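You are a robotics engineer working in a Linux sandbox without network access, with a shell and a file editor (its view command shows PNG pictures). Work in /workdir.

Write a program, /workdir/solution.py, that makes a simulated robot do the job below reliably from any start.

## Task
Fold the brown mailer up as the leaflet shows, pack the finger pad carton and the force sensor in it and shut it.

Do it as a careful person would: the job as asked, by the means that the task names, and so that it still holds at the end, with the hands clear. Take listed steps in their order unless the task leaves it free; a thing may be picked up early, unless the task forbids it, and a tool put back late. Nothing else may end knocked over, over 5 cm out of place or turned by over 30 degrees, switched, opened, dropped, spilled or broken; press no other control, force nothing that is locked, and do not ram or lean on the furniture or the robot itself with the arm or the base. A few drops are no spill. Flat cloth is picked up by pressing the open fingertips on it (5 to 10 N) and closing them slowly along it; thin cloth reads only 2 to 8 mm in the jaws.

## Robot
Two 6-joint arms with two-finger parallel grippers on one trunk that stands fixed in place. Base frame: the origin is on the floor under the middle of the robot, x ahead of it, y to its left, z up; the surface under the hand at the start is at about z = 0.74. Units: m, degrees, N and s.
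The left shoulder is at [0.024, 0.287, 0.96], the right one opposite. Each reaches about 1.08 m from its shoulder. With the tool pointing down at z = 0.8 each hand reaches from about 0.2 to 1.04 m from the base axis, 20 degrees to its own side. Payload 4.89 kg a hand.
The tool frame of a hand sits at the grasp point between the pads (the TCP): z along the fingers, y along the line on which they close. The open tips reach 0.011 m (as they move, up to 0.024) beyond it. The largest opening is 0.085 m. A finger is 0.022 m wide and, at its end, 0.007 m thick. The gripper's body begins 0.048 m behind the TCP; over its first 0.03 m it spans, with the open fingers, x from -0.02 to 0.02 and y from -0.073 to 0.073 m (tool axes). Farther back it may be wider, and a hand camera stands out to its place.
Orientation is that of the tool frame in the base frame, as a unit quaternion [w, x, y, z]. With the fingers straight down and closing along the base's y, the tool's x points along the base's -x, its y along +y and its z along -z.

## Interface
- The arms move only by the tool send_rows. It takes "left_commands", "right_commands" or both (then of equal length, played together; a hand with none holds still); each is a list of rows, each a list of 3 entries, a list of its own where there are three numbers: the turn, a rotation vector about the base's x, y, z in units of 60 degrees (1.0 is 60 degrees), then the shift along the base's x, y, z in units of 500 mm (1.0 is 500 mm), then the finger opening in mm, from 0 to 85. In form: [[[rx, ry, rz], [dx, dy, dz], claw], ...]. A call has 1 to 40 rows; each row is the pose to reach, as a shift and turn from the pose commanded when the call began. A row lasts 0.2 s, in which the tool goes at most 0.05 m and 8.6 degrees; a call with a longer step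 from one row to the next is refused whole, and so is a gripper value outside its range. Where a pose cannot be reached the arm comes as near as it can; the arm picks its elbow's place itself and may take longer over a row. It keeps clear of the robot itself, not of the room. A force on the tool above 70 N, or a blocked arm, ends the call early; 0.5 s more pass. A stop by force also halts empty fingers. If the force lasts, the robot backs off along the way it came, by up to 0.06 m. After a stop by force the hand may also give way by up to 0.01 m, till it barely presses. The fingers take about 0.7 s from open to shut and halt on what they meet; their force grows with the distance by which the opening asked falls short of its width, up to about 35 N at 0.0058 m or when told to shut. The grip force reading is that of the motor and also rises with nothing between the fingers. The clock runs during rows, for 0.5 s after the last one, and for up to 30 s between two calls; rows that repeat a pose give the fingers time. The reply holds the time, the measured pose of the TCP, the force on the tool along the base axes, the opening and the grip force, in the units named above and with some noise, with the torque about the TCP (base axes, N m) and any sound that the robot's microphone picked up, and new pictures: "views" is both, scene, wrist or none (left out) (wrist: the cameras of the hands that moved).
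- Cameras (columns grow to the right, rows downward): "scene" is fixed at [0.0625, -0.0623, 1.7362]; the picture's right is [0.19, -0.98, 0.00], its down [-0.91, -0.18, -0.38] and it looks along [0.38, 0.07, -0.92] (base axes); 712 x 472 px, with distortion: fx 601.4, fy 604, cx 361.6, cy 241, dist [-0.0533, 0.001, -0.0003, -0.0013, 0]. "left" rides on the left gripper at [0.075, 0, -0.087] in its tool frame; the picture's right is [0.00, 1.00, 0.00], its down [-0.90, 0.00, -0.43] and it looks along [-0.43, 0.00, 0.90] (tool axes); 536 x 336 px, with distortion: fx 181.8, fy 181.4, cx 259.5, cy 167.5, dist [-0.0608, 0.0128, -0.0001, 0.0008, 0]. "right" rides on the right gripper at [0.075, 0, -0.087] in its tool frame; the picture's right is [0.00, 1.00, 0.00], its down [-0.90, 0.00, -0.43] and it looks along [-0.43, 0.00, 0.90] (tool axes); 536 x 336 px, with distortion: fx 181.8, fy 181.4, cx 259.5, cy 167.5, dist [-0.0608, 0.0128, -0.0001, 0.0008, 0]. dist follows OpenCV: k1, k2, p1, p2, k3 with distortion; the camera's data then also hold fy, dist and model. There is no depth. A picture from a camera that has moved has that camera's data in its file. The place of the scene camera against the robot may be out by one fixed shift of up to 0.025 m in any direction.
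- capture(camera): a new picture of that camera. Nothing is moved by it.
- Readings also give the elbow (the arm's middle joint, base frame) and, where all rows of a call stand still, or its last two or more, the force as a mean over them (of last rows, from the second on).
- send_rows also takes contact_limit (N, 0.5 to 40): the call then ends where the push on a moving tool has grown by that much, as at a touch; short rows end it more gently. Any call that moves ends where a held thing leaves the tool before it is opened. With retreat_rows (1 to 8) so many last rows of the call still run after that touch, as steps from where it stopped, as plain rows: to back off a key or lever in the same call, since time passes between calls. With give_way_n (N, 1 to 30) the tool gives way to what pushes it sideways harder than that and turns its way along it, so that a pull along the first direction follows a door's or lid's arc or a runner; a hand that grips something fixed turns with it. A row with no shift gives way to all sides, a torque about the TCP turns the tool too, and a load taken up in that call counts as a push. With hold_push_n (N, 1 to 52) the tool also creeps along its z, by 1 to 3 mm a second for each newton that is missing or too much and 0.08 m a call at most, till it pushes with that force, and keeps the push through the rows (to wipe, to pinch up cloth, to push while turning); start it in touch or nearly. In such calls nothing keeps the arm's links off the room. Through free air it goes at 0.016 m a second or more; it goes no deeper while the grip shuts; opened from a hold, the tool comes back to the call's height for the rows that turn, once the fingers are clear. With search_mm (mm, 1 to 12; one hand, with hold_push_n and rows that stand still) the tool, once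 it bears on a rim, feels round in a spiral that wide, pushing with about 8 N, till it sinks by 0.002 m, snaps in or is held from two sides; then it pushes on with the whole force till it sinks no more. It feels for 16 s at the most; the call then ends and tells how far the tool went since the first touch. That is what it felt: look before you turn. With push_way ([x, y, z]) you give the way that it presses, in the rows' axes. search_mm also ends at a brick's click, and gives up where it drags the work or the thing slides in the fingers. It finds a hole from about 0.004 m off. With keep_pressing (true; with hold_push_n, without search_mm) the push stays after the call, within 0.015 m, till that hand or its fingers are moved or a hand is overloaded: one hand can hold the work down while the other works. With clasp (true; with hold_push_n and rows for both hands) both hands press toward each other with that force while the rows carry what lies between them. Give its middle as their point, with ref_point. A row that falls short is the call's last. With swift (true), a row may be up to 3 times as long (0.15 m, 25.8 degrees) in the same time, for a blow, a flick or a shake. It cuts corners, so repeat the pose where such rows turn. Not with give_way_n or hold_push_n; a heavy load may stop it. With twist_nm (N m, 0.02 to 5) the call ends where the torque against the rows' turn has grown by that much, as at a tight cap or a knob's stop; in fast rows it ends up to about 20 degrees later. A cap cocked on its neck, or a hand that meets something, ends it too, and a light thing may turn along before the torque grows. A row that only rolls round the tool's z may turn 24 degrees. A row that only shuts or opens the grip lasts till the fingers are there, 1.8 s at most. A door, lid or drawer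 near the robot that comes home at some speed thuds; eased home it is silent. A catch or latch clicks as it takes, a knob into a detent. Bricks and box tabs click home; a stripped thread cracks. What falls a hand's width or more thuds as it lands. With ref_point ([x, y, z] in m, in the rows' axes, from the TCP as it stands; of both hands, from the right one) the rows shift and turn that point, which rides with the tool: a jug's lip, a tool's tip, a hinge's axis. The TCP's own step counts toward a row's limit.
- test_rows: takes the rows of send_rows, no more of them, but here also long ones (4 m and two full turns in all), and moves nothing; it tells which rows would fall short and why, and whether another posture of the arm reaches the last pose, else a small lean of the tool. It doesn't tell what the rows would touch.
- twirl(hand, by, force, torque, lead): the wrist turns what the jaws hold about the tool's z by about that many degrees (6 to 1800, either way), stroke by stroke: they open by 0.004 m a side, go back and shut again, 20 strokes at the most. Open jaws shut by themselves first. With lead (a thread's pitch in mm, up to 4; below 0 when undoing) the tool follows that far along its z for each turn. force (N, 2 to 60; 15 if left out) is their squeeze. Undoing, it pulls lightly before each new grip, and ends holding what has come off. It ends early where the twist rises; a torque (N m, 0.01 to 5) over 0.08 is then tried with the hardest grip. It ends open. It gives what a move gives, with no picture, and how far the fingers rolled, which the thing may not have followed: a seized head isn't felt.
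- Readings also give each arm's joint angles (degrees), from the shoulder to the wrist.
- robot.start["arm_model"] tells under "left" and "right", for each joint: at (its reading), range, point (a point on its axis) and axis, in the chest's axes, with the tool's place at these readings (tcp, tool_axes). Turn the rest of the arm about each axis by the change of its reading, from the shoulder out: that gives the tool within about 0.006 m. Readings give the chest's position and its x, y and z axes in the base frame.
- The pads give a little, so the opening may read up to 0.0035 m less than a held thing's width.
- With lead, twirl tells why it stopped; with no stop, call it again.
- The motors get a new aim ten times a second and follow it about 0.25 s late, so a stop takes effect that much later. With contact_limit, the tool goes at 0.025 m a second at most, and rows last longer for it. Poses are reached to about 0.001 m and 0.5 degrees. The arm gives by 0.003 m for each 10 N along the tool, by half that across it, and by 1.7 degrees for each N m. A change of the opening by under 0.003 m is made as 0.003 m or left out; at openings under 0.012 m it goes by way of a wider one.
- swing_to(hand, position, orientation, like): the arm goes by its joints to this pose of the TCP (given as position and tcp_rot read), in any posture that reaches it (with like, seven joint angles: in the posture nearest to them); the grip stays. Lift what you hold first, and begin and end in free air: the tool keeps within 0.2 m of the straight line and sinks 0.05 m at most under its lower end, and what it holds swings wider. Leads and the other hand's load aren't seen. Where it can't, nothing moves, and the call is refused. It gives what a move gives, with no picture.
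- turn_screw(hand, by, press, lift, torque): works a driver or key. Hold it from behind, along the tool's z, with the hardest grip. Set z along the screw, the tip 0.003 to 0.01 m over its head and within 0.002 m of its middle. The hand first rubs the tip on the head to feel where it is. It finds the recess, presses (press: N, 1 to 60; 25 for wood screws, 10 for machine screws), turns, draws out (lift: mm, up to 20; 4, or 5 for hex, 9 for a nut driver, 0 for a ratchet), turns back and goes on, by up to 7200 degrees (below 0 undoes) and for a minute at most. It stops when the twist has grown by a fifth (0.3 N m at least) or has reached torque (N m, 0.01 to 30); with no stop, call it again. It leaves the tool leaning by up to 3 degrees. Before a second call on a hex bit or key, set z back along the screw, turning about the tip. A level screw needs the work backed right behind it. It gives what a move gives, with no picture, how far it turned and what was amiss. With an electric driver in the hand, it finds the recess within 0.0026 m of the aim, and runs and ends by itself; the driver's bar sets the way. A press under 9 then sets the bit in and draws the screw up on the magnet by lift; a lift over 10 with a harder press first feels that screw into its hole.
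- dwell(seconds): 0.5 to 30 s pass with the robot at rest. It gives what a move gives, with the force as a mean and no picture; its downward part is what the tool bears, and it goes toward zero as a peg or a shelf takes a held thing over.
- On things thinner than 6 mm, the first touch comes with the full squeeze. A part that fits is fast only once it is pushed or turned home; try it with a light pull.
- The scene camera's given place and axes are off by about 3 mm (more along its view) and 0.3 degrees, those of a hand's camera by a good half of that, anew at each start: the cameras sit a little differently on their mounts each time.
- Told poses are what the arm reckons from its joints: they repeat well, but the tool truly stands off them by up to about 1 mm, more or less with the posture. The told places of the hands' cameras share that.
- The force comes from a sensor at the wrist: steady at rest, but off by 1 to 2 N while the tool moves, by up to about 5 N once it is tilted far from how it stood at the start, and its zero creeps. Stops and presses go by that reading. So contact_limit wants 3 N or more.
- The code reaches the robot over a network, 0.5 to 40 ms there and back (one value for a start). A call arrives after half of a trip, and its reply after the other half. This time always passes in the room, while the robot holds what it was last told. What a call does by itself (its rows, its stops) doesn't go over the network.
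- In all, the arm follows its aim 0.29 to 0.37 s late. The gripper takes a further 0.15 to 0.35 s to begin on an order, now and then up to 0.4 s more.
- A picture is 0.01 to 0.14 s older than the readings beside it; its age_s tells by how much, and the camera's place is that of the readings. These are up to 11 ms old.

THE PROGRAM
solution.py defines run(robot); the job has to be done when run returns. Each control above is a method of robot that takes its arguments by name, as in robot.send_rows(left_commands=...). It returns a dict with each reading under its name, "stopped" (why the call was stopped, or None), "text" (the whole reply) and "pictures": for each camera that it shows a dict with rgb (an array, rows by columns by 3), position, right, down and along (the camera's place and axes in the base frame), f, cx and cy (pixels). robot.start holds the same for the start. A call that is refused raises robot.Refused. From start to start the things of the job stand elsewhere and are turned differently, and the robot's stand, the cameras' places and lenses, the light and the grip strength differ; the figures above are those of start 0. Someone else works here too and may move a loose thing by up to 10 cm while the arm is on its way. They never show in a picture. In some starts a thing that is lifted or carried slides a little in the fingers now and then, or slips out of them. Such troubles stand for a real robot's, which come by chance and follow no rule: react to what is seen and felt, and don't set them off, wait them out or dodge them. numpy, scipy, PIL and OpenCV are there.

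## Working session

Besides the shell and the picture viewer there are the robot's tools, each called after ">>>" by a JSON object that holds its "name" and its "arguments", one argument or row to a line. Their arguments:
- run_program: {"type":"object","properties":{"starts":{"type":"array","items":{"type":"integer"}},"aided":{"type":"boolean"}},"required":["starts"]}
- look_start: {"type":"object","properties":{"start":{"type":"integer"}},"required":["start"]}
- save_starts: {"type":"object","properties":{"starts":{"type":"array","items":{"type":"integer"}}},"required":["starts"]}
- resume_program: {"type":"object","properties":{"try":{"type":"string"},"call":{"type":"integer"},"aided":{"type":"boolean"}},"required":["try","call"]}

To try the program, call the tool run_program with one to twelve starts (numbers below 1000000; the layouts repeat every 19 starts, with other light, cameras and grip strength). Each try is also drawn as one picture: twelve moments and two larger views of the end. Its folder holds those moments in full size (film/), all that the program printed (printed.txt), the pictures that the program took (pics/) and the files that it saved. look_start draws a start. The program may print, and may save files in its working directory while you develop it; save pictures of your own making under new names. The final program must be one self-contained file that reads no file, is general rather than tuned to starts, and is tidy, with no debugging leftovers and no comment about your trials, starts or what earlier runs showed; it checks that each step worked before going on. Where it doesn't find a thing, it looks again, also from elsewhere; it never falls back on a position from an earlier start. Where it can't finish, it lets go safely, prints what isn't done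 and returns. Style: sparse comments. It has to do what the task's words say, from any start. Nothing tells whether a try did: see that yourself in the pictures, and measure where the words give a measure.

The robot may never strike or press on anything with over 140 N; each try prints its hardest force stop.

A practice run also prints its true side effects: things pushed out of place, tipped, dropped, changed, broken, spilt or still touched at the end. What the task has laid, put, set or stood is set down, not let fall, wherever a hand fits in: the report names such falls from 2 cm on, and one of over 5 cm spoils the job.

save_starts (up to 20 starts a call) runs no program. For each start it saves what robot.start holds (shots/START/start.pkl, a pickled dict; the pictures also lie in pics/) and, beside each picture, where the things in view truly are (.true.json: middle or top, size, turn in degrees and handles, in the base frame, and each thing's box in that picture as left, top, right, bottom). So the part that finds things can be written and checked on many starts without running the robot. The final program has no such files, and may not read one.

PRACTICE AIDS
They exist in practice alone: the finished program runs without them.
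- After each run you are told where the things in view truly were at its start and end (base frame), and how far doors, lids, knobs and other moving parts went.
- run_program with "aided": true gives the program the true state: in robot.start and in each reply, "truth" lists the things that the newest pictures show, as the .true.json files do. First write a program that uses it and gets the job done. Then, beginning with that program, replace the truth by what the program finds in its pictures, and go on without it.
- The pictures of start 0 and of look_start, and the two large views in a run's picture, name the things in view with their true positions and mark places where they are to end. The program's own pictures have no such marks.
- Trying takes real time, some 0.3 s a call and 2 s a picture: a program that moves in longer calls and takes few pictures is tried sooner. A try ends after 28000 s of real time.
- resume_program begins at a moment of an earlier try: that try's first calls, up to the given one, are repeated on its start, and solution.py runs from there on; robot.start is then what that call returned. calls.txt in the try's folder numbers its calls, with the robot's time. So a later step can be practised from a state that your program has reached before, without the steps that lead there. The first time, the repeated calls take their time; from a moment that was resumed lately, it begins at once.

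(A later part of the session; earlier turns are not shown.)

```bash
cd /workdir; cat src/f_job.py; cat dev/log.py dev/r1.py src/build.sh
```

```text
# ---------------------------------------------------------------- the job

ITEMS = {'force sensor': (find_sensor, 45), 'finger pad carton': (find_carton, 70)}
HAND_CAMERA_ERROR = [.3] * 3 + [2.5] * 3
SCENE_CAMERA_ERROR = [.5] * 3 + [20] * 3
GENTLE = {'contact_limit': 20}
GRIP_X = 219
FORKED = 45


class Station:
    """What is known of the table, the mailer and the items, and how it is kept up to date."""

    def __init__(self, robot):
        self.robot = robot
        self.arms = Arms(robot)
        self.fixes = {camera: np.zeros(6) for camera in ('scene', *HANDS)}
        self.shape = None
        self.edge = None
        self.free_table = None
        self.items = {}
        self.loose = {}

    def world(self, point):
        return vec(self.shape['x'], self.shape['y'], TABLE) + turn(Z, self.shape['yaw']) @ point

    def local(self, point):
        return turn(Z, -self.shape['yaw']) @ (point - self.world(np.zeros(3)))

    def at(self, R, point, opening=0):
        """The aim that puts the middle of the fingertips at a point; R and point in the mailer's frame."""
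        return Aim(self.world(point - R[:, 2] * tip_length(opening)), turn(Z, self.shape['yaw']) @ R, opening)

    def angle(self, crease):
        return self.shape.get(crease, 0)

    def views(self, *cameras):
        return [View(self.robot.capture(camera=camera)['pictures'][camera], self.fixes[camera])
                for camera in cameras or self.fixes]

    def lookout(self, hand, x, y, height, camera=(-1, 0), lean=0):
        """A pose to look from, in the base frame."""
        return Aim(vec(x, y, TABLE + height), tool(lean, (0, -SIDE[hand]), camera), OPEN)

    def survey(self):
        """Finds the blank, the table's edge and the items, and calibrates the cameras on the blank."""
        views = [View(self.robot.start['pictures'][camera], fix) for camera, fix in self.fixes.items()]
        for x, spread in ((400, 450), (550, 200), (350, 250), (500, 400)):
            shape, match = find_blank(views)
            if match > .5 and self.calibrate(shape):
                return
            self.arms.move({hand: [self.lookout(hand, x, -SIDE[hand] * spread, 300), STILL] for hand in HANDS})
            views = self.views()
        raise Stuck('the flat mailer was not found')

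    def calibrate(self, shape):
        x, y = footprint(shape['x'], shape['y'], shape['yaw']).mean(0)
        x, views = np.clip(x, 400, 540), []
        for spread, height, side in ((210, 150, (0, 1)), (140, 150, (0, -1)), (330, 260, (-1, 0))):
            self.arms.move({hand: [self.lookout(hand, x, y - g * spread, height, (side[0], g * side[1]),
                                                20 * abs(side[0])), STILL] for hand, g in SIDE.items()})
            views += self.views(*HANDS)
        views += self.views('scene')
        errors = [(fix, SCENE_CAMERA_ERROR if camera == 'scene' else HAND_CAMERA_ERROR)
                  for camera, fix in self.fixes.items()]
        for fix in self.fixes.values():
            fix[:] = 0
        anywhere = {'x': 30, 'y': 30, 'yaw': 5}
        shape = fit(views[:-1], find_blank(views[:-1])[0], anywhere, reaches=(20, 12, 8, 5))[0]
        self.shape, agree, _ = fit(views, shape, anywhere, errors, reaches=(20, 12, 8, 5, 3, 2, 2))
        edges = [edge for edge in (find_edge(view, self.shape) for view in views[-3:]) if edge]
        if agree < .6 or not edges:
            return False
        self.edge = float(np.median(edges))
        self.free_table = np.max([view.plan(view.pale, (0, -800), (900, 1600), 0, 10) for view in views], 0)
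        for name in ITEMS:
            self.seek(name, views)
        return True

    def seek(self, name, views=None):
        """Searches the whole table for an item, from further places if need be."""
        find = ITEMS[name][0]
        for x, spread in ((400, 450), (550, 300), (380, 200), (None, None)):
            pose, clear = find(views or self.views(), vec(self.edge - 10, -700), (540, 1400))
            if clear > 1.2:
                self.items[name] = pose
                return
            if x:
                self.arms.move({hand: [self.lookout(hand, x, -g * spread, 300), STILL] for hand, g in SIDE.items()})
                views = None
        raise Stuck(f'the {name} was not found')

    def look(self, *cameras, folded=None):
        """Updates the mailer's place and its loose creases; folded maps creases to the angles they may have."""
        views = self.views(*cameras)
        free = {'x': 15, 'y': 15, 'yaw': 5, **self.loose}
        shape = self.shape
        for wide in (False, True):
            for key, span in (('x', 120), ('y', 120), ('yaw', 45)) * 3 * wide:
                shape = scan(views, shape, key, shape[key] + np.linspace(-span, span, 31))
            for crease, angles in (folded or {}).items():
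                shape = scan(views, shape, crease, angles)
                free[crease] = 10
            found, agree, doubt = fit(views, shape, free)
            if agree > .5 and max(doubt['x'], doubt['y']) < 1.5:
                self.shape = found
                return views
        if cameras:
            return self.look(folded=folded)
        raise Stuck('the mailer was not seen where it should be')

    def rest(self, *hands):
        """Takes hands to their places beside the mailer, from where they see it."""
        self.arms.move({hand: [self.at(tool(25, (SIDE[hand], 0)), vec(SIDE[hand] * 240, -10, 175)), STILL]
                        for hand in hands or HANDS})


class Job(Station):

    def hand_for(self, name):
        leftmost = max(self.items, key=lambda other: self.items[other][1])
        return 'left' if name == leftmost else 'right'

    # Items

    def item_aim(self, pose, height, opening, width):
        R = turn(Z, pose[2]) @ tool(8, (0, -1))
        return Aim(vec(*pose[:2], TABLE + height) - R[:, 2] * tip_length(width), R, opening)

    def pick(self, name, hand):
        """Takes an item from the table, the carton by its ends; gives the pose at which it was gripped."""
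        find, width = ITEMS[name]
        opening = min(width + 25, OPEN)
        height = 110
        for _ in range(8):
            x, y, yaw = self.items[name]
            pose = vec(x, y, wrap(yaw + 90, 180) - 90 if find is find_carton else -90)
            self.arms.go(hand, self.item_aim(pose, height, opening, width), STILL)
            seen, clear = find(self.views(hand), pose[:2] - 130, (260, 260))
            if clear < 1.2:
                self.arms.lift(hand, 260)
                self.seek(name)
                height = 110
                continue
            self.items[name] = seen
            if np.linalg.norm(seen[:2] - pose[:2]) > 12:
                continue
            if height > 40:
                height = 40
                continue
            pose = vec(*seen[:2], pose[2] + (wrap(seen[2] - pose[2], 180) if find is find_carton else 0))
            self.arms.go(hand, self.item_aim(pose, 26, opening, width))
            if not self.arms.touch(hand, self.item_aim(pose, 5, opening, width), force=6):
                self.arms.go(hand, Aim(opening=width - 8), STILL)
                if abs(self.arms.opening(hand) - width + 1) < 3.5:
                    return pose
                self.arms.go(hand, Aim(opening=opening))
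            self.arms.lift(hand, 110)
            height = 110
        raise Stuck(f'the {name} could not be picked up')

    def holds(self, hand, width):
        return self.arms.opening(hand) > width - 5

    def park(self, name, hand, keep_out):
        """Sets an item down at the nearest clear spot on its hand's side."""
        width = ITEMS[name][1]
        x, y = np.meshgrid(np.arange(0, 900, 10), np.arange(-800, 800, 10), indexing='ij')
        clear = cv2.erode(cv2.morphologyEx(self.free_table, cv2.MORPH_CLOSE, np.ones((3, 3))), np.ones((9, 9))) > .5
        near = np.hypot(x - self.items[name][0], y - self.items[name][1]) < 90
        usable = (clear | near) & (x > max(self.edge + 70, 330)) & (x < self.goal()[0] + 190) & (SIDE[hand] * y < 0)
        spots = np.column_stack([x[usable], y[usable]])
        others = [pose[:2] for other, pose in self.items.items() if other != name]
        spots = spots[(gap(spots, keep_out) > width * .6 + 35) & (gap(spots, others) > 130)]
        if not len(spots):
            raise Stuck(f'there is no room to put the {name} aside')
        pose = self.pick(name, hand)
        spot = vec(*spots[gap(spots, [pose[:2]]).argmin()], -90)
        self.arms.go(hand, *(self.item_aim(p, 18, None, width) for p in (pose, spot)), step=20)
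        self.arms.touch(hand, self.item_aim(spot, 4, None, width))
        self.arms.go(hand, Aim(opening=min(width + 20, OPEN)), STILL)
        self.arms.lift(hand, 130)
        pose, clear = ITEMS[name][0](self.views(hand), spot[:2] - 130, (260, 260))
        self.items[name] = pose
        self.arms.lift(hand, 230)
        if clear < 1.2:
            self.seek(name)

    # Laying the blank square in front of the robot

    def goal(self):
        return vec(max(420, self.edge + 100), 0, -90)

    def drag_path(self):
        """Poses of the blank on its way to the goal; it leaves the leaflet's side first."""
        change = vec(*(self.shape[key] for key in ('x', 'y', 'yaw'))) - self.goal()
        change[2] = wrap(change[2])
        return [self.goal() + change * (max(0, 1 - t / .35), 1 - t, 1 - t) for t in np.linspace(0, 1, 21)]

    def clear_the_way(self):
        for _ in range(6):
            path = self.drag_path()
            spots = [(g * x, y) for g in (-1, 1) for x in (GRIP_X, 235) for y in (-55, 55)]
            work = [(g * x, y) for g in (-1, 1) for x in (250, 280) for y in (-30, 0, 30)]
            work += [(-x, y) for x in (100, 130, 160) for y in (200, 230, 260)]
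            keep_out = np.vstack([footprint(*pose) for pose in path] +
                                 [spots @ turn(Z, pose[2])[:2, :2].T + pose[:2] for pose in path] +
                                 [work @ turn(Z, path[-1][2])[:2, :2].T + path[-1][:2]])
            in_the_way = [name for name, pose in self.items.items()
                          if gap([pose[:2]], keep_out)[0] < ITEMS[name][1] * .6 + 15]
            if not in_the_way:
                return
            self.park(in_the_way[0], self.hand_for(in_the_way[0]), keep_out)
        raise Stuck('the items stay in the way of the blank')

    def pinch(self, hand):
        """Takes the end of an inner wall by its side edges; tells whether it is held.

        One finger comes down beside the wall and pushes it, so that the other is sure to clear it.
        """
        g = SIDE[hand]
        upright = tool(camera=(-g, 0))

        def finger_at(y, z, roll=4.5):
            R = turn(X, -roll) @ upright
            return self.at(R, vec(g * GRIP_X, y, z) - turn(X, -roll) @ Y * OPEN / 2, OPEN)

        for height in (130, 45):
            before = self.world(g * GRIP_X * X)
            self.arms.go(hand, finger_at(46, height), STILL)
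            self.look(hand, 'scene')
            if np.linalg.norm(self.world(g * GRIP_X * X) - before) > 20:
                return False
        self.arms.go(hand, finger_at(46, 22), step=15)
        if self.arms.touch(hand, finger_at(46, 6), force=5):
            return False
        floor = 0
        if self.arms.touch(hand, finger_at(46, -3), step=2):
            floor = self.local(self.arms.tip(hand))[2] - sin(4.5) * OPEN / 2
        if floor > 2.4:
            return False
        self.arms.go(hand, finger_at(46, floor + .8), finger_at(39.5, floor + .8), STILL, finger_at(40.5, floor + .8),
                     finger_at(40.5, floor + 1.2, 0), STILL, Aim(opening=78), step=2, swing=1.5)
        return self.arms.opening(hand) > 81

    def held_aim(self, hand, pose, height=0):
        """Where the hand has to be for the blank in it to lie at pose."""
        point, axes, _ = self.arms.aim[hand]
        return Aim(vec(*pose[:2], TABLE + height) + turn(Z, pose[2]) @ self.local(point),
                   turn(Z, pose[2] - self.shape['yaw']) @ axes)

    def lay_out(self):
        """Drags the blank to the goal; the left hand ends holding it by the left inner wall."""
        for _ in range(7):
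            self.clear_the_way()
            hand = 'right' if wrap(self.shape['yaw'] + 90) > 30 else 'left'
            away = OTHER[hand]
            self.arms.move({hand: [Aim(opening=OPEN)], away: [self.lookout(away, 430, -SIDE[away] * 470, 260, lean=25)]})
            if self.pinch(hand):
                self.look(hand, 'scene')
                path = self.drag_path()
                self.arms.go(hand, *[self.held_aim(hand, pose, 1) for pose in path], step=15, swing=3)
                self.shape.update(zip(('x', 'y', 'yaw'), path[-1]))
                self.look()
                off = self.drag_path()[0] - self.goal()
                if hand == 'left' and self.arms.opening(hand) > 81 and (np.abs(off) < (8, 15, 3)).all():
                    return
            self.arms.go(hand, Aim(opening=OPEN), STILL)
            self.arms.lift(hand, 200)
        raise Stuck('the blank could not be laid square')


def gap(points, others):
    """The distance from each point to the nearest of the others."""
    return cKDTree(others).query(points)[0]




# ---- dev logging
import json as _json, time as _time, traceback as _tb
np.set_printoptions(precision=1, suppress=True, linewidth=200)
_PV = {'front wall': (0, -46.4), 'back wall': (0, 46.4), 'left outer wall': (-93.3, 0), 'right outer wall': (93.3, 0), 'lid': (0, 109.3), 'tuck flap': (0, 199.1), 'left wall top': (-156.3, 0), 'right wall top': (156.3, 0), 'left inner wall': (-163.1, 0), 'right inner wall': (163.1, 0)}
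def _short(k): return ''.join(w[0] for w in k.split())
def _true_pose(T):
    m = T['brown mailer']; P, Q = [(0, 0)], [m['centre'][:2]]
    for k, t in T.items():
        n = k.replace('brown mailer ', '')
        if n in _PV and t['pivot'][2] < .7435: P.append(_PV[n]); Q.append(t['pivot'][:2])
    P = np.array(P, float); Q = np.array(Q) * 1000; a, b = P - P.mean(0), Q - Q.mean(0)
    yaw = np.degrees(np.arctan2((a[:, 0] * b[:, 1] - a[:, 1] * b[:, 0]).sum(), (a * b).sum())) if len(P) > 1 else m['yaw']
    yaw = m['yaw'] + np.clip(wrap(yaw - m['yaw']), -.5, .5)
    return vec(*(Q.mean(0) - turn(Z, yaw)[:2, :2] @ P.mean(0)), yaw)
class _Spy:
    def __init__(s, robot):
        s.r = robot; s.start = robot.start; s.Refused = robot.Refused; s.n = 0; s.T = {}; s.t = 0; s.out = open('log.txt', 'w'); s.seen = set()
    def log(s, *a): s.out.write(f'[{s.n} {s.t:.0f}s] ' + ' '.join(map(str, a)) + '\n'); s.out.flush()
    def call(s, name, **k):
        s.n += 1; r = getattr(s.r, name)(**k); s.t = r.get('t', s.t)
        if name == 'capture':
            for t in r.get('truth', []): s.T[t['name']] = t
        else:
            s.T = {}
            import inspect
            fr = [f for f in inspect.stack() if isinstance(f.frame.f_locals.get('self'), Station) and f.function != '_w']
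            hs = [h for h in HANDS if h + '_commands' in k]; J = s.job
            s.log('   ', fr[0].function if fr else '', fr[0].lineno if fr else '', name[:1], len(k[hs[0] + '_commands']) if hs else '', *[f"{h[0]} {J.local(vec(*r[h + '_position']) * 1000 + Rotation.from_quat(np.roll(r[h + '_tcp_rot'], -1)).as_matrix()[:, 2] * tip_length(r[h + '_opening'] * 1000)) if J.shape else ''} o{r[h + '_opening'] * 1000:.1f} F{vec(*r[h + '_contact_force'])}" for h in HANDS],
                  (r['stopped'] or '')[:90], *[l[:160] for l in r['text'].split('\n') if l.startswith('heard') or 'out of reach' in l])
            key = re.sub(r'[\d.]+', '', r['stopped'] or '')
            if key not in s.seen: s.seen.add(key); s.log('TEXT', r['text'][:400].replace('\n', ' | '))
        return r
    def capture(s, **k): return s.call('capture', **k)
    def send_rows(s, **k): return s.call('send_rows', **k)
    def dwell(s, **k): return s.call('dwell', **k)
_FITS = []
_fit = fit
def fit(*a, **k):
    r = _fit(*a, **k); _FITS.append(r); return r
def _state(J):
    return dict(n=J.robot.n, shape=J.shape and {k: float(v) for k, v in J.shape.items()}, fixes={k: v.tolist() for k, v in J.fixes.items()}, edge=J.edge, items={k: v.tolist() for k, v in J.items.items()}, loose=J.loose, opening={h: float(a.opening) for h, a in J.arms.aim.items()}, aim={h: [a.point.tolist(), a.axes.tolist()] for h, a in J.arms.aim.items()})
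def _report(J, name):
    S = J.robot; T = S.T; sh = J.shape; txt = ''
    if sh:
        txt = f"{vec(sh['x'], sh['y'], sh['yaw'])} " + ' '.join(f'{_short(k)}={v:.1f}' for k, v in sh.items() if k not in ('x', 'y', 'yaw'))
        if _FITS: txt += f" agree {_FITS[-1][1]:.2f} doubt {vec(*_FITS[-1][2].values())} fits {len(_FITS)}"
        if 'brown mailer' in T:
            e = vec(sh['x'], sh['y'], sh['yaw']) - _true_pose(T); e[2] = wrap(e[2]); m = T['brown mailer']
            txt += f" | ERR {e} z{m['centre'][2] * 1000 - 741.5:.0f} t{m['tilt']} " + ' '.join(f"{_short(k[13:])}={t['now']}" for k, t in sorted(T.items()) if 'now' in t and abs(t['now']) > 1.5)
    _FITS.clear(); S.log(name, txt)
def _spy_on(name, after=None):
    cls = next(c for c in Job.__mro__ if name in c.__dict__); f = getattr(cls, name)
    def _w(J, *a, **k):
        S = J.robot; brief = ' '.join(x for x in a if isinstance(x, str))
        if name != 'look':
            S.log('>', name, brief); open('states.txt', 'a').write(_json.dumps(dict(step=f'{name} {brief}', **_state(J))) + '\n')
        try: r = f(J, *a, **k)
        except Stuck as e:
            _report(J, f'STUCK {name}: {e}'); print(f'[{S.n}] STUCK', name, brief, str(e)[:100]); raise
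        if name in ('look', 'calibrate'): _report(J, name + ' ' + brief)
        if after: after(J, r, *a)
        return r
    setattr(cls, name, _w)
def _items(J, r, *a):
    T = J.robot.T; J.robot.log('items', *[f"{_short(n)} {p} " + (f"err {p[:2] - vec(*T[n]['centre'][:2]) * 1000}" if n in T else '') for n, p in J.items.items()], 'edge', J.edge)
for _n in ('look', 'pinch', 'lay_out', 'pick', 'fold_front', 'fold_back', 'raise_back', 'fold_ears', 'fold_ear', 'roll_side', 'pack', 'fold_tuck', 'fold_wing', 'shut_lid', 'hold_front', 'push_upright', 'bring_back'):
    if hasattr(Job, _n): _spy_on(_n)
for _n in ('seek', 'park'): _spy_on(_n, _items)
_spy_on('calibrate', lambda J, r, *a: J.robot.log('fixes', *[np.array2string(v, precision=2) for v in J.fixes.values()], r))
for _n, (_f, _wd) in list(ITEMS.items()):
    def _g(views, corner, size, floor=0, _f=_f, _n=_n):
        p, c = _f(views, corner, size, floor); T = _SPY.T
        _SPY.log('find', _short(_n), p, f'{c:.1f}', f"err {p[:2] - vec(*T[_n]['centre'][:2]) * 1000} yaw {T[_n]['yaw']} tilt {T[_n]['tilt']} z {T[_n]['centre'][2]}" if _n in T else ''); return p, c
    globals()[_f.__name__] = _g; ITEMS[_n] = (_g, _wd)
_init = Station.__init__
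def _new(J, robot):
    global _SPY
    _SPY = _Spy(robot); _SPY.job = J; _init(J, _SPY)
Station.__init__ = _new
def _restore(J, st):
    J.shape = st['shape']; J.edge = st['edge']; J.loose = st['loose']; J.items = {k: vec(*v) for k, v in st['items'].items()}; J.robot.n = st['n']
    J.free_table = np.ones((90, 160), np.float32)
    for k, v in st['fixes'].items(): J.fixes[k][:] = v
    for h, o in st['opening'].items(): J.arms.aim[h] = Aim(vec(*st['aim'][h][0]), np.array(st['aim'][h][1]), o)
def run(robot):
    J = Job(robot)
    try:
        J.survey(); J.lay_out(); print('laid', J.robot.t)
    except Stuck as e: print('stuck', e)
#!/bin/bash
cd /workdir; cat src/[a-z]_*.py "$@" > solution.py; python3 -m py_compile solution.py && wc -l solution.py
```

```bash
cd /workdir; cat dev/lib0.py dev/job1.py
```

```text
import numpy as np, cv2, pickle, json, time
from scipy.spatial.transform import Rotation as Rot, Slerp
np.set_printoptions(precision=4, suppress=True, linewidth=160)
A = np.array
def quat2R(q): return Rot.from_quat([q[1], q[2], q[3], q[0]]).as_matrix()
def R2quat(R):
    q = Rot.from_matrix(R).as_quat(); return [float(q[3]), float(q[0]), float(q[1]), float(q[2])]
def rot(axis, deg):
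    a = A(axis, float); return Rot.from_rotvec(a / np.linalg.norm(a) * np.radians(deg)).as_matrix()
def rz(d): return rot([0,0,1], d)
def rx(d): return rot([1,0,0], d)
def ry(d): return rot([0,1,0], d)
DOWN = np.diag([-1., 1., -1.])
class Bot:
    def __init__(s, robot):
        s.r = robot; s.last = robot.start; s.cmd = {}; s.claw = {}
        for h in ('left', 'right'):
            s.sync(h); s.claw[h] = min(85., s.last[h + '_opening'] * 1000)
    def pose(s, h): return A(s.last[h + '_position']), quat2R(s.last[h + '_tcp_rot'])
    def sync(s, h): s.cmd[h] = s.pose(h)
    def force(s, h): return A(s.last[h + '_contact_force'])
    def rows(s, h, way, step, turn):
        p, R = s.cmd[h]; c = s.claw[h]; out = []
        for w in way:
            p1 = p if w[0] is None else A(w[0], float); R1 = R if w[1] is None else w[1]
            c1 = w[2] if len(w) > 2 and w[2] is not None else c
            rv = Rot.from_matrix(R1 @ R.T).as_rotvec()
            n = max(1, int(np.ceil(np.linalg.norm(p1 - p) / step - 1e-6)), int(np.ceil(np.degrees(np.linalg.norm(rv)) / turn - 1e-6)))
            for k in range(1, n + 1):
                out.append((p + (p1 - p) * k / n, Rot.from_rotvec(rv * k / n).as_matrix() @ R, c + (c1 - c) * k / n))
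            p, R, c = p1, R1, c1
        return out
    def go(s, left=None, right=None, step=0.04, turn=8., views='none', **kw):
        plan = {h: s.rows(h, w, step, turn) for h, w in (('left', left), ('right', right)) if w}
        n = max(len(v) for v in plan.values())
        for v in plan.values(): v += [v[-1]] * (n - len(v))
        i = 0
        while i < n:
            j = min(n, i + 40)
            for v in plan.values(): pass
            for h, v in plan.items():
                for k in range(i, j):
                    if np.linalg.norm(Rot.from_matrix(v[k][1] @ s.cmd[h][1].T).as_rotvec()) > 2.9: j = k; break
            args = {}
            for h, v in plan.items():
                p0, R0 = s.cmd[h]
                args[h + '_commands'] = [[(np.degrees(Rot.from_matrix(R @ R0.T).as_rotvec()) / 60).tolist(), ((p - p0) / .5).tolist(), float(np.clip(c, 0, 85))] for p, R, c in v[i:j]]
            s.last = s.r.send_rows(views=views if j == n else 'none', **args, **kw)
            for h, v in plan.items():
                s.cmd[h] = v[j - 1][:2]; s.claw[h] = v[j - 1][2]
            for l in s.last['text'].split('\n'):
                if l.startswith('heard'): print('  ', l)
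            if 'out of reach' in s.last['text']:
                print('REACH', [l for l in s.last['text'].split('\n') if 'out of reach' in l])
                for h in plan: s.sync(h)
            if s.last['stopped'] or 'hold_push_n' in kw or 'give_way_n' in kw:
                for h in plan: s.sync(h)
            if s.last['stopped']:
                print('STOP', s.last['stopped'][:70]); break
            i = j
        for h in plan:
            e = np.linalg.norm(s.pose(h)[0] - s.cmd[h][0])
            if e > 0.002 and np.linalg.norm(s.force(h)) < 3: s.sync(h)
            elif e > 0.004: print('SHORT', h, round(e, 4))
        return s.last
    def one(s, h, way, **kw): return s.go(**{h: way}, **kw)
    def snap(s, cam):
        r = s.r.capture(camera=cam); s.lastpic = r
        return r['pictures'][cam]
def truth(b, cams=('scene',), show=True, tag=''):
    th = {}
    for c in cams:
        b.snap(c)
        for t in b.lastpic.get('truth', []): th[t['name'].replace('brown mailer ', '')] = t
    if show:
        m = th.get('brown mailer')
        print(tag, 'T', m and (m['centre'], m['yaw'], m['tilt']), {''.join(w[0] for w in k.split()): t['now'] for k, t in th.items() if 'now' in t and abs(t['now']) > .5 and (k in ('lid', 'tuck flap') or not 87 < t['now'] < 92)})
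    return th
class Frame:
    def __init__(s, c, yaw, z=0.74): s.c = A([c[0], c[1], z]); s.R = rz(yaw); s.yaw = yaw
    def p(s, x, y, z): return s.c + s.R @ A([x, y, z]) / 1000
    def inv(s, p): return s.R.T @ (A(p) - s.c) * 1000
def ori(z, x):
    z = A(z, float); z /= np.linalg.norm(z); x = A(x, float); x -= z * (x @ z); x /= np.linalg.norm(x)
    return np.stack([x, np.cross(z, x), z], 1)
def tiplen(c): return float(np.interp(c, [0, 20, 40, 60, 73, 85], [24, 24.1, 22.4, 18.8, 15.2, 10.8]))
def TP(F, R, pt, c=0, off=(0, 0, 0)):
    "pose with the tip-plane point off (tool axes, mm) at pt"
    return (F.p(*pt) - F.R @ R @ (A(off, float) + [0, 0, tiplen(c)]) / 1000, F.R @ R, c)
X_, Y_, Z_ = np.eye(3)
def sind(a): return np.sin(np.radians(a))
def cosd(a): return np.cos(np.radians(a))
def tool(lean=0, toward=(0, 0), cam=(0, -1)):
    "tool axes; the wrist leans by lean degrees toward a level direction, camera on side cam"
    t = A([*toward, 0.]); t = t / (np.linalg.norm(t) or 1)
    R = ori([0, 0, -1], [*cam, 0])
    return rot(np.cross(Z_, t), lean) @ R if lean else R
def reach(R, n, c=0):
    "how far the fingertips' outline stands out from their middle along n"
    return 11 * abs(R[:, 0] @ n) + (c / 2 + 7) * abs(R[:, 1] @ n)
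class Job(Bot):
    def at(s, R, pt, c=0): return TP(s.F, R, pt, c)
    def tip(s, h, c=None):
        p, R = s.pose(h); return s.F.inv(p + R[:, 2] * tiplen(s.claw[h] if c is None else c) / 1000)
    def fm(s, h): return s.F.R.T @ A(s.last.get(h + '_mean force', s.last[h + '_contact_force']))
    def look(s, cams=('scene',), tag='', frame=True):
        th = truth(s, cams, True, tag); s.th = th
        if frame and 'brown mailer' in th:
            m = th['brown mailer']; pv = dict(fw=(0, -46.4), bw=(0, 46.4), low=(-93.3, 0), row=(93.3, 0), l=(0, 109.3), tf=(0, 199.1), lwt=(-156.3, 0), rwt=(156.3, 0), liw=(-163.1, 0), riw=(163.1, 0))
            P, Q = [(0, 0)], [m['centre'][:2]]
            for k, t in th.items():
                n = ''.join(w[0] for w in k.split())
                if n in pv and 'pivot' in t and t['pivot'][2] < .7425: P.append(pv[n]); Q.append(t['pivot'][:2])
            P = A(P) / 1000; Q = A(Q); a, b = P - P.mean(0), Q - Q.mean(0)
            yaw = np.degrees(np.arctan2((a[:, 0] * b[:, 1] - a[:, 1] * b[:, 0]).sum(), (a * b).sum())) if len(P) > 1 else m['yaw']
            yaw = np.clip(yaw, m['yaw'] - .5, m['yaw'] + .5)
            s.F = Frame(Q.mean(0) - rz(yaw)[:2, :2] @ P.mean(0), yaw)
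        return th
    def home(s, h, c=0):
        sg = -1 if h == 'left' else 1
        return s.at(tool(), (sg * 290, -10, 200), c)
    def up(s, h, z):
        p = s.cmd[h][0].copy(); p[2] = max(p[2], .74 + z / 1000); return (p, None)
    def press(s, h, R, x, y, c, n=25, over=60):
        s.one(h, [s.at(R, (x, y, over), c), s.at(R, (x, y, 8 + reach(R, Z_, c)), c)])
        s.one(h, [(None, None)] * 6, hold_push_n=n, push_way=[0, 0, -1], keep_pressing=True)
        print('press', s.tip(h).round(1), s.fm(h).round(1))
    def slide(s, h, to, yaw):
        F0 = s.F; F1 = Frame(to, yaw); R = tool()
        s.one(h, [s.at(R, (0, 20, 100), 70), s.at(R, (0, 20, 8), 70)])
        s.one(h, [(None, None)] * 4, hold_push_n=12)
        z = s.tip(h)[2]; s.F = F1
        s.one(h, [s.at(R, (0, 20, z), 70)], step=.01, turn=3, hold_push_n=12)
        print('slid', s.tip(h).round(1), s.fm(h).round(1))
        s.one(h, [s.up(h, 100)])
    def pry(s, h, edge, way, length, cam, top=45, c=60):
        "lift a flat flap by its edge"
        way = A([*way, 0.]); edge = A([*edge, 0.])
        R = tool(5, -way[:2], cam); across = rot(np.cross(Z_, -way), 5) @ way
        def pad(d, z): return s.at(R, edge + way * d + Z_ * z + across * c / 2, c)
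        def cur(): p = s.tip(h) - across * c / 2 - edge; return p @ way, p[2]
        s.one(h, [pad(-7, 60), pad(-7, 6)])
        s.one(h, [pad(-7, -3)], step=.002, contact_limit=3)
        z0 = cur()[1] - .1
        s.one(h, [pad(-3, z0)] * 3); f0 = s.fm(h); d = -2
        while d < 8:
            s.one(h, [pad(d, z0)] * 4); f = s.fm(h) - f0
            print('  pry', d, np.round(cur(), 1), f.round(1))
            if -f @ way > 4: break
            d += 1 if -f @ way > 1 else 1.5
        r = length - d
        s.one(h, [pad(length - r * cosd(a), z0 + r * sind(a)) for a in np.arange(2, top + 1, 2)] + [(None, None)] * 3)
        print('  top', np.round(cur(), 1), (s.fm(h) - f0).round(1))
        s.look((h,), 'held', False)
        dd, z = length - r * cosd(top), r * sind(top)
        s.one(h, [pad(dd - 12, z + 6), pad(-12, z + 15), pad(-12, 70)], step=.01)
        s.look((h,), 'pried', False)
    def arc(s, R, pivot, out, nrm, r, a, c=0):
        "fingertips on the outside of a flap folded by a; out: along the flat flap, nrm: its inside"
        u = A(out) * cosd(a) + A(nrm) * sind(a); n = A(nrm) * cosd(a) - A(out) * sind(a)
        return s.at(R, A(pivot) + u * r - n * (1.5 + reach(R, n, c)), c)
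```

```bash
cd /workdir; cat dev/job3.py dev/job4.py dev/m.py
```

```text
SIDE = dict(left=-1, right=1); OTHER = dict(left='right', right='left')
def wall_tool(h, a, swing=0):
    "tool gripping the front wall folded by a, the wrist swung to the hand's own side"
    return rx(90 - a) @ ry(SIDE[h] * swing) @ tool(cam=(SIDE[h], 0))
def wall_point(a, r, x): return A([x, -46.4 - r * cosd(a), 1.5 + r * sind(a)])
class Job3(Job):
    ang = {}; moving = ''
    def wall(s, h, a, x, r, c, swing=0, shift=(0, 0, 0)):
        return s.at(wall_tool(h, a, swing), wall_point(a, r, x) + shift, c)
    def info(s, tag, *hs):
        print(tag, *[(h[0], s.tip(h).round(1).tolist(), s.fm(h).round(1).tolist(), round(s.last[h + '_opening'] * 1000, 1)) for h in hs])
    def pinch(s, h):
        g = SIDE[h]; R = tool(cam=(-g, 0))
        s.one(h, [s.at(R, (g * 245, 0, 60), 85), s.at(R, (g * 245, 0, 6), 85)])
        s.one(h, [s.at(R, (g * 245, 0, -3), 85)], step=.002, contact_limit=3)
        z = s.tip(h)[2] + 1.2
        s.one(h, [s.at(R, (g * 245, 0, z), 85), s.at(R, (g * 219, 0, z), 85), (None, None), (None, None, 78)], step=.006)
        s.info('pinch', h)
        return s.F.inv(s.cmd[h][0]), s.F.R @ s.F.R.T @ R

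def s_front(s, x0):
    s.look()
    s.go(left=[s.home('left', 85)], right=[s.home('right')])
    p0, R = s.pinch('left')
    s.F = Frame((x0, 0), -90)
    hold = lambda dz, c=None: (s.F.p(*(p0 + [0, 0, dz])), s.F.R @ R, c)
    s.one('left', [hold(2), hold(80)], step=.015, turn=3)
    W = lambda a, c, shift=(0, 0, 0), r=36: s.wall('right', a, 25, r, c, 0, shift)
    s.one('right', [W(45, 60, (60, -50, 110), 43), W(45, 60, (0, -50, 5), 43)])
    s.one('right', [W(45, 60, r=43)], step=.015)
    s.one('left', [hold(15)], step=.015)
    s.one('right', [W(45, c, r=43) for c in (50, 40, 30, 20, 10, 0)] + [(None, None)] * 2); s.info('forked', 'left', 'right')
    s.one('left', [hold(1), hold(1, 85)], step=.015); s.one('left', [s.up('left', 80), s.home('left')])
    s.one('right', [W(a, 0, r=43) for a in range(50, 116, 5)] + [W(a, 0, r=43) for a in range(110, 59, -10)] + [W(60, 30, r=43)] * 3)
    s.look(('scene', 'right'), 'rest')
    s.one('right', [W(55, 30), W(55, 30), W(55, 0)] + [W(a, 0) for a in range(60, 142, 5)])
    s.r.dwell(seconds=6)
    s.one('right', [W(a, 0) for a in np.linspace(135, 82, 8)] + [W(82, 30)] * 3)
    s.look(('scene', 'right'), 'rest')
def back_point(a, r, x, gap=0): return A([x, 46.4 + r * cosd(a) + gap * sind(a), 1.5 + r * sind(a) - gap * cosd(a)])
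def s_back(s):
    s.look(('scene', 'right'))
    W = lambda a, c, shift=(0, 0, 0), r=36: s.wall('right', a, 25, r, c, 0, shift)
    s.moving = 'fw tf'
    s.one('right', [W(82, 30), W(82, 0)] + [W(a, 0, (0, 0, (82 - a) * .7)) for a in range(77, 46, -5)])
    B = tool(62, (-1, 0), (1, 0))
    s.one('left', [s.at(B, (-200, 200, 120)), s.at(B, (-110, 226, 30)), s.at(B, (-90, 226, 15)), s.at(B, (-55, 226, 15))])
    s.one('right', [W(a, 0, (0, 0, (77 - a) * .7 + 1)) for a in range(52, 78, 5)] + [W(77, 30)] * 2 + [W(77, 30, r=90)])
    s.moving = 'tf l bw lbe rbe llw rlw'
    H = tool(12, (.5, -1), (0, -1))
    s.one('right', [s.at(H, (35, 0, 110), 0)])
    s.press('right', H, 35, 0, 0, n=20, over=100)
    def bar(a):
        R = tool(np.interp(a, [85, 130], [62, 30]), (-1, 0), (1, 0)); n = A([0, -sind(a), cosd(a)])
        return s.at(R, back_point(a, 180, -55, 1.5 + reach(R, n) + 30 * max(-R[:, 2] @ n, 0)))
    s.one('left', [bar(a) for a in np.linspace(14, 94, 21)])
    s.r.dwell(seconds=4)
    s.one('left', [bar(a) for a in np.linspace(88, 45, 8)])
    s.ang['bw'] = 52; s.moving = ''
    s.one('right', [s.up('right', 130), s.at(tool(cam=(1, 0)), (190, 0, 130), 70)])
    s.press('right', tool(cam=(1, 0)), 190, 0, 70)
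    s.moving = 'tf l bw lbe rbe llw rlw'
    s.one('left', [bar(a) for a in np.linspace(50, 145, 24)])
    s.r.dwell(seconds=6)
    s.look(('scene', 'left', 'right'), 'peak', False)
    s.one('left', [bar(a) for a in np.linspace(138, 72, 10)])
    s.ang['bw'] = 82; s.moving = ''
    s.one('left', [s.at(B, back_point(72, 180, -170, 16)), s.at(tool(45, (-1, 0), (1, 0)), (-220, 40, 200))])
    s.one('right', [s.up('right', 130), s.home('right')])
    s.look(('scene', 'left', 'right'), 'rest')
def s_hold(s, h, a=88):
    g = SIDE[h]; s.moving = ''
    W = lambda a, c, r=36: s.wall(h, a, g * 28, r, c, 22, (0, 0, 0))
    s.one(h, [W(82, 35, 120), W(82, 35)])
    s.moving = 'fw'
    s.one(h, [W(82, 0), W(a, 0)]); s.info('hold', h)
    s.ang['fw'] = a
def s_letgo(s, h):
    g = SIDE[h]; s.moving = 'fw'
    W = lambda a, c, r=36: s.wall(h, a, g * 28, r, c, 22, (0, 0, 0))
    s.one(h, [W(s.ang['fw'], 35), W(s.ang['fw'], 35, 120)]); s.moving = ''
    s.one(h, [s.home(h)])
def s_ears(s, h):
    g = SIDE[h]
    for e, n, tilt in ((-1, 'fe', 48), (1, 'be', 58)):
        k = .22 if e < 0 else -.1; B = tool(tilt, (g, k), (-g, -k))
        name = h[0] + n; lean = 90 - s.ang['fw' if e < 0 else 'bw']
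        def tip(a, z=22): return s.arc(B, (g * 89.7, e * (46.4 + 20 * sind(lean)), z), (g, 0, 0), (0, -e, 0), 30, a)
        s.moving = ''
        s.one(h, [s.at(B, (g * 170, 0, 100)), s.at(B, (g * 156, e * 40, 30)), s.at(B, (g * 150, e * 72, 26)), tip(-30)])
        s.moving = name
        s.one(h, [tip(a) for a in range(-15, 161, 8)])
        s.r.dwell(seconds=5)
        s.look((h,), 'peak', False)
        s.one(h, [tip(a) for a in range(150, 69, -16)])
        s.ang[name] = 94; s.moving = ''
        s.one(h, [s.at(B, (g * 150, e * 15, 35))])
        s.look((h,), 'rest', False)
    s.one(h, [s.at(B, (g * 200, 10, 100))])
def s_side(s, h):
    g = SIDE[h]; H = OTHER[h]; k = h[0]
    W = lambda a, dz: s.wall(H, a, -g * 28, 36, 0, 22, (0, 0, dz))
    T = lambda lean: tool(lean, (g, 0))
    s.moving = 'fw'
    s.one(h, [s.at(T(48), (g * 260, 0, 70)), s.at(T(48), (g * 250, 0, 9))])
    s.one(H, [W(74, 20), W(72, 52)], step=.015)
    s.look((H,), 'lifted', False)
    s.moving = f'fw {k}ow {k}wt {k}iw'
    s.one(h, [s.at(T(48), (g * 207, 0, 9))], step=.015)
    s.one(H, [W(76, 12), W(88, 0)], step=.015)
    way = []
    for a in range(14, 91, 6):
        R = T(np.interp(a, [50, 90], [48, 35])); r = np.interp(a, [14, 60], [115, 105])
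        way.append(s.arc(R, (g * 93.3, 0, 1.5), (g, 0, 0), Z_, r - 0, a))
    way[0:4] = [s.at(T(48), (g * x, 0, z)) for x, z in ((205, 20), (200, 32), (194, 44), (186, 57))]
    s.one(h, way); s.info('up', h); s.look((H,), 'up', False)
    way = []
    for a in range(0, 89, 8):
        R = T(np.interp(a, [0, 80], [35, 0]))
        way.append(s.arc(R, (g * np.interp(a, [0, 90], [93, 91]), 0, 64.5), Z_, (-g, 0, 0), 42, a))
    s.one(h, way); s.info('over', h); s.look((H,), 'over', False)
    x, z = 91 - 42, 69
    S = lambda inner, outer, z: s.at(T(0), (g * (inner + outer) / 2, 0, z), outer - inner)
    s.one(h, [S(x, x + c, z) for c in (15, 30, 45, 60)]); s.info('open', h); s.look((H,), 'open', False)
    s.one(h, [S(49, 109, 60), S(50, 108, 50), S(53, 106, 40), S(58, 103, 32), S(64, 100, 26)], step=.005); s.info('down', h); s.look((H,), 'down', False)
    for i, o in ((72, 97), (78, 96), (83, 95)):
        s.one(h, [S(i, o, 24)] * 3); s.info('shut', h); s.look((H,), '', False)
    s.one(h, [s.at(T(0), (g * 90, 0, 24), 0)] * 3); s.info('shut', h); print([l for l in s.last['text'].split('\n') if 'sound' in l or 'click' in l]); s.look((H,), '', False)
    s.one(h, [s.at(T(0), (g * 90, 0, 24), 30)] * 2)
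    s.ang.update({k + 'ow': 90, k + 'wt': 90, k + 'iw': 90}); s.moving = 'fw'
    s.look((H,), 'loose', False)
    R = T(10)
    s.one(h, [s.at(T(0), (g * 90, 0, 85), 30), s.at(R, (g * 88, 0, 85), 0), s.at(R, (g * 88, 0, 72), 0)])
    s.one(h, [(None, None)] * 12, hold_push_n=20, push_way=[0, 0, -1]); s.info('top', h)
    s.one(h, [s.up(h, 130)]); s.one(h, [s.up(h, 130), s.home(h)])
    s.look((H, 'scene'), 'done', False)

def s_pack(s, h, name):
    g = SIDE[h]; s.look(('scene',), frame=False); t = s.th[name]; c = s.F.inv(t['centre'])
    w = 70 if 'carton' in name else 45
    a = (t['yaw'] - s.F.yaw + 90) % 180 - 90 if w == 70 else 0
    R0 = tool(8, (0, -1)); R = rz(a) @ R0; o = min(85, w + 25)
    s.moving = ''
    s.one(h, [s.at(R, (c[0], c[1], 150), o), s.at(R, (c[0], c[1], 30), o)])
    p = s.at(R, (c[0], c[1], 5), w)
    s.one(h, [(p[0], p[1], o), (None, None), (None, None, w - 8), (None, None)]); s.info('grip', h); print(s.last[h + '_gripper_force'])
    x = g * (34 if w == 70 else 46); T = ry(-g * (14 if w == 70 else 20)) @ R0
    hold = lambda R, pt: s.at(R, pt, w)[:2]
    s.one(h, [hold(R, (c[0], c[1], 110)), hold(R, (g * 190, -10, 110)), hold(R0, (g * 190, -10, 110)), hold(T, (x, 0, 110)), hold(T, (x, 0, 28))]); s.info('in', h)
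    s.one(h, [hold(T, (x, 0, 5))], contact_limit=3); s.info('down', h)
    s.one(h, [(None, None, w + 7)] * 2); p = s.cmd[h][0]
    s.one(h, [(p - s.cmd[h][1][:, 2] * .1, None)]); s.look((h,), frame=False)
    print([(k, s.F.inv(t['centre']).round(1).tolist(), t['yaw'], t['tilt']) for k, t in s.th.items() if k in ('force sensor', 'finger pad carton')])
    s.one(h, [s.home(h)])
HZ = 64.4
def apex(f): return A([0, 46.4 - 89.8 * sind(f), HZ + 89.8 * cosd(f)])
def s_lidhold(s, h):
    g = SIDE[h]; R = tool(76, (g, 0), (-g, 0)); s.moving = ''
    s.one(h, [s.at(tool(45, (g, 0), (-g, 0)), (g * 200, 46.4, 150), 36), s.at(R, (g * 160, 46.4, 105), 36)])
    s.one(h, [s.at(R, (g * 100, 46.4, 87), 36), s.at(R, (g * 70, 46.4, 78), 36)], contact_limit=10)
    s.moving = 'l llw rlw bw'
    s.one(h, [s.at(R, (g * 70, 46.4, 78), 0)] * 3); s.info('lidhold', h); s.look((OTHER[h],), 'held', False)
def s_lidfree(s, h):
    g = SIDE[h]; R = tool(76, (g, 0), (-g, 0))
    s.one(h, [s.at(R, (g * 70, 46.4, 78), 36)] * 2 + [s.at(R, (g * 165, 46.4, 105), 36)]); s.moving = ''
def s_tuck(s, h, peak=100):
    g = SIDE[h]; R = tool(14, (g, -.6)); s.moving = ''
    tip = lambda a, r=38: s.arc(R, apex(0) + [-g * 35, 0, 0], Z_, -Y_, r, a)
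    s.one(h, [s.at(R, (g * 150, 40, 240)), s.at(R, (-g * 35, 78, 240)), tip(-25)])
    s.moving = 'tf'
    s.one(h, [tip(a) for a in np.linspace(-15, peak, 16)], contact_limit=20); s.info('tuck', h); s.look((OTHER[h], h), 'peak', False)
    s.one(h, [tip(a) for a in np.linspace(peak - 10, 35, 7)] + [s.at(R, (g * 150, 40, 230))]); s.ang['tf'] = 57; s.moving = ''
    s.look((OTHER[h], h), 'rest', False)
def s_wing(s, h, peak=160):
    g = SIDE[h]; R = tool(68, (g, 0), (-g, 0)); name = h[0] + 'lw'; s.moving = ''
    def pads(x, front, rear, z=106): return s.at(R, (g * x, (front + rear) / 2, z), rear - front)
    def tip(a):
        r = np.interp(a, [20, 70], [45, 36])
        x = 82 + r * cosd(a) + 1.5 * sind(a) + 4 * min(1, a / 90); y = 46.4 - r * sind(a) + 1.5 * cosd(a)
        front = y + 7 if a < 85 else y if a > 95 else y + 3.5
        return pads(x, front, max(front, 49) if a > 40 else front)
    s.one(h, [pads(175, 72, 72, 130), pads(127, 72, 72)])
    s.moving = name + ' l'
    s.one(h, [tip(a) for a in np.linspace(0, peak, 24)], contact_limit=20); s.r.dwell(seconds=5); s.info('wing', h); s.look((OTHER[h], h), 'peak', False)
    s.one(h, [tip(a) for a in np.linspace(peak - 10, 85, 7)] + [pads(140, 8, 52, 125)]); s.ang[name] = 96; s.moving = ''
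    s.look((OTHER[h], h), 'rest', False)
def s_pin(s, h):
    g = SIDE[h]; R = tool(12, (g, -.5), (g, 0)); s.moving = ''
    s.one(h, [s.at(tool(20, (g, 0)), (g * 190, -10, 140), 0), s.at(R, (g * 150, -8, 120), 0), s.at(R, (g * 100, -8, 90), 0), s.at(R, (g * 100, -8, 72), 0)]); s.moving = h[0] + 'wt ' + h[0] + 'ow'
    s.one(h, [(None, None)] * 14, hold_push_n=30, push_way=[0, 0, -1], keep_pressing=True); s.info('pin', h)
def s_close(s, h, c=46):
    g = SIDE[h]; R0 = tool(5, (g, 0), (g, 0)); s.moving = ''
    def wedge(f, shift=(0, 0, 0)):
        bend = np.interp(f, [0, 30, 55, 68, 80], [100, 108, 118, 118, 100]); t = np.tan(np.radians(180 - f - bend))
        D = (c - 1.5 / cosd(f) - 1.5 / abs(cosd(f + bend))) / (np.tan(np.radians(f)) + t) if f > 20 else c / (np.tan(np.radians(f)) + t)
        a = D * np.tan(np.radians(f)) + 1.5 / cosd(f)
        return s.at(R0, apex(f) + [0, a - c / 2, -D] + shift, c)
    s.one(h, [s.at(tool(20, (g, 0)), (g * 190, 15, 210), c), s.at(R0, (g * 150, 25, 215), c), wedge(0, (0, 10, 60))])
    s.moving = 'l tf llw rlw'
    s.one(h, [wedge(0, (0, 6, 0))], contact_limit=20); s.look((OTHER[h],), 'down', False)
    s.one(h, [wedge(f) for f in np.linspace(0, 48, 13)] + [(None, None)] * 2, contact_limit=20); s.info('wedge', h); s.look((OTHER[h], h), '48', False)
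    for f in (56, 64, 72):
        s.one(h, [wedge(a) for a in np.linspace(f - 8, f, 5)], contact_limit=20); s.info('wedge', h); s.look((OTHER[h], h), str(f), False)
    heel = lambda f, r: s.at(R0, (0, 46.4 - r * sind(f) - c / 2, HZ + r * cosd(f) + 1.5), c)
    s.one(h, [heel(f, r) for f, r in ((74, 52), (76, 62), (78, 70), (82, 74), (87, 76))], contact_limit=20); s.info('flat', h); s.look((OTHER[h], h), 'flat', False)
    for n in (6, 12):
        s.one(h, [(None, None)] * 12, hold_push_n=n, push_way=[0, 0, -1]); s.info('shut', h); s.look((OTHER[h], h), 'pressed', False)
    s.r.dwell(seconds=5)
    s.one(h, [s.up(h, 170)]); s.one(h, [s.up(h, 170)]); s.look((OTHER[h], h), 'free', False)
    s.r.dwell(seconds=10); s.look((OTHER[h], h), 'later', False)
def s_unpin(s, h):
    s.one(h, [s.up(h, 130)]); s.one(h, [s.up(h, 130), s.at(tool(20, (SIDE[h], 0)), (SIDE[h] * 200, 20, 150))])

def s_break(s, h):
    g = SIDE[h]; R = tool(25, (g, 0), (0, -1)); s.moving = ''
    tip = lambda f: s.arc(R, (-g * 10, 46.4, HZ), Z_, -Y_, 75, f)
    s.one(h, [s.at(tool(30, (g, 0)), (g * 150, 75, 170)), s.at(R, (-g * 10, 75, 170)), tip(-10)])
    s.moving = 'l tf llw rlw'
    for a in (0, 4, 8, 12, 16, 24):
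        s.one(h, [tip(a)] * 3, contact_limit=20); s.info('f%d' % a, h); s.look((h,), '', False)
    s.one(h, [tip(-10), s.at(R, (-g * 10, 75, 180)), s.at(R, (g * 150, 40, 190))]); s.look((h,), 'rest', False); s.moving = ''
def s_t1(s):
    s_tuck(s, 'right'); s_pin(s, 'right'); s_lidfree(s, 'left'); s.look(('left',)); s_wing(s, 'left')
    s_pin(s, 'left'); s_unpin(s, 'right'); s.look(('right',)); s_wing(s, 'right'); s.look(('right',)); s_close(s, 'right'); s_unpin(s, 'left'); s.look(('scene', 'left'))
def run(robot):
    s = Job3(robot); s.ang = dict(fw=88); s.F = Frame((.4142, -.0017), -90); s.claw['left'] = 0
    s_t1(s)
```

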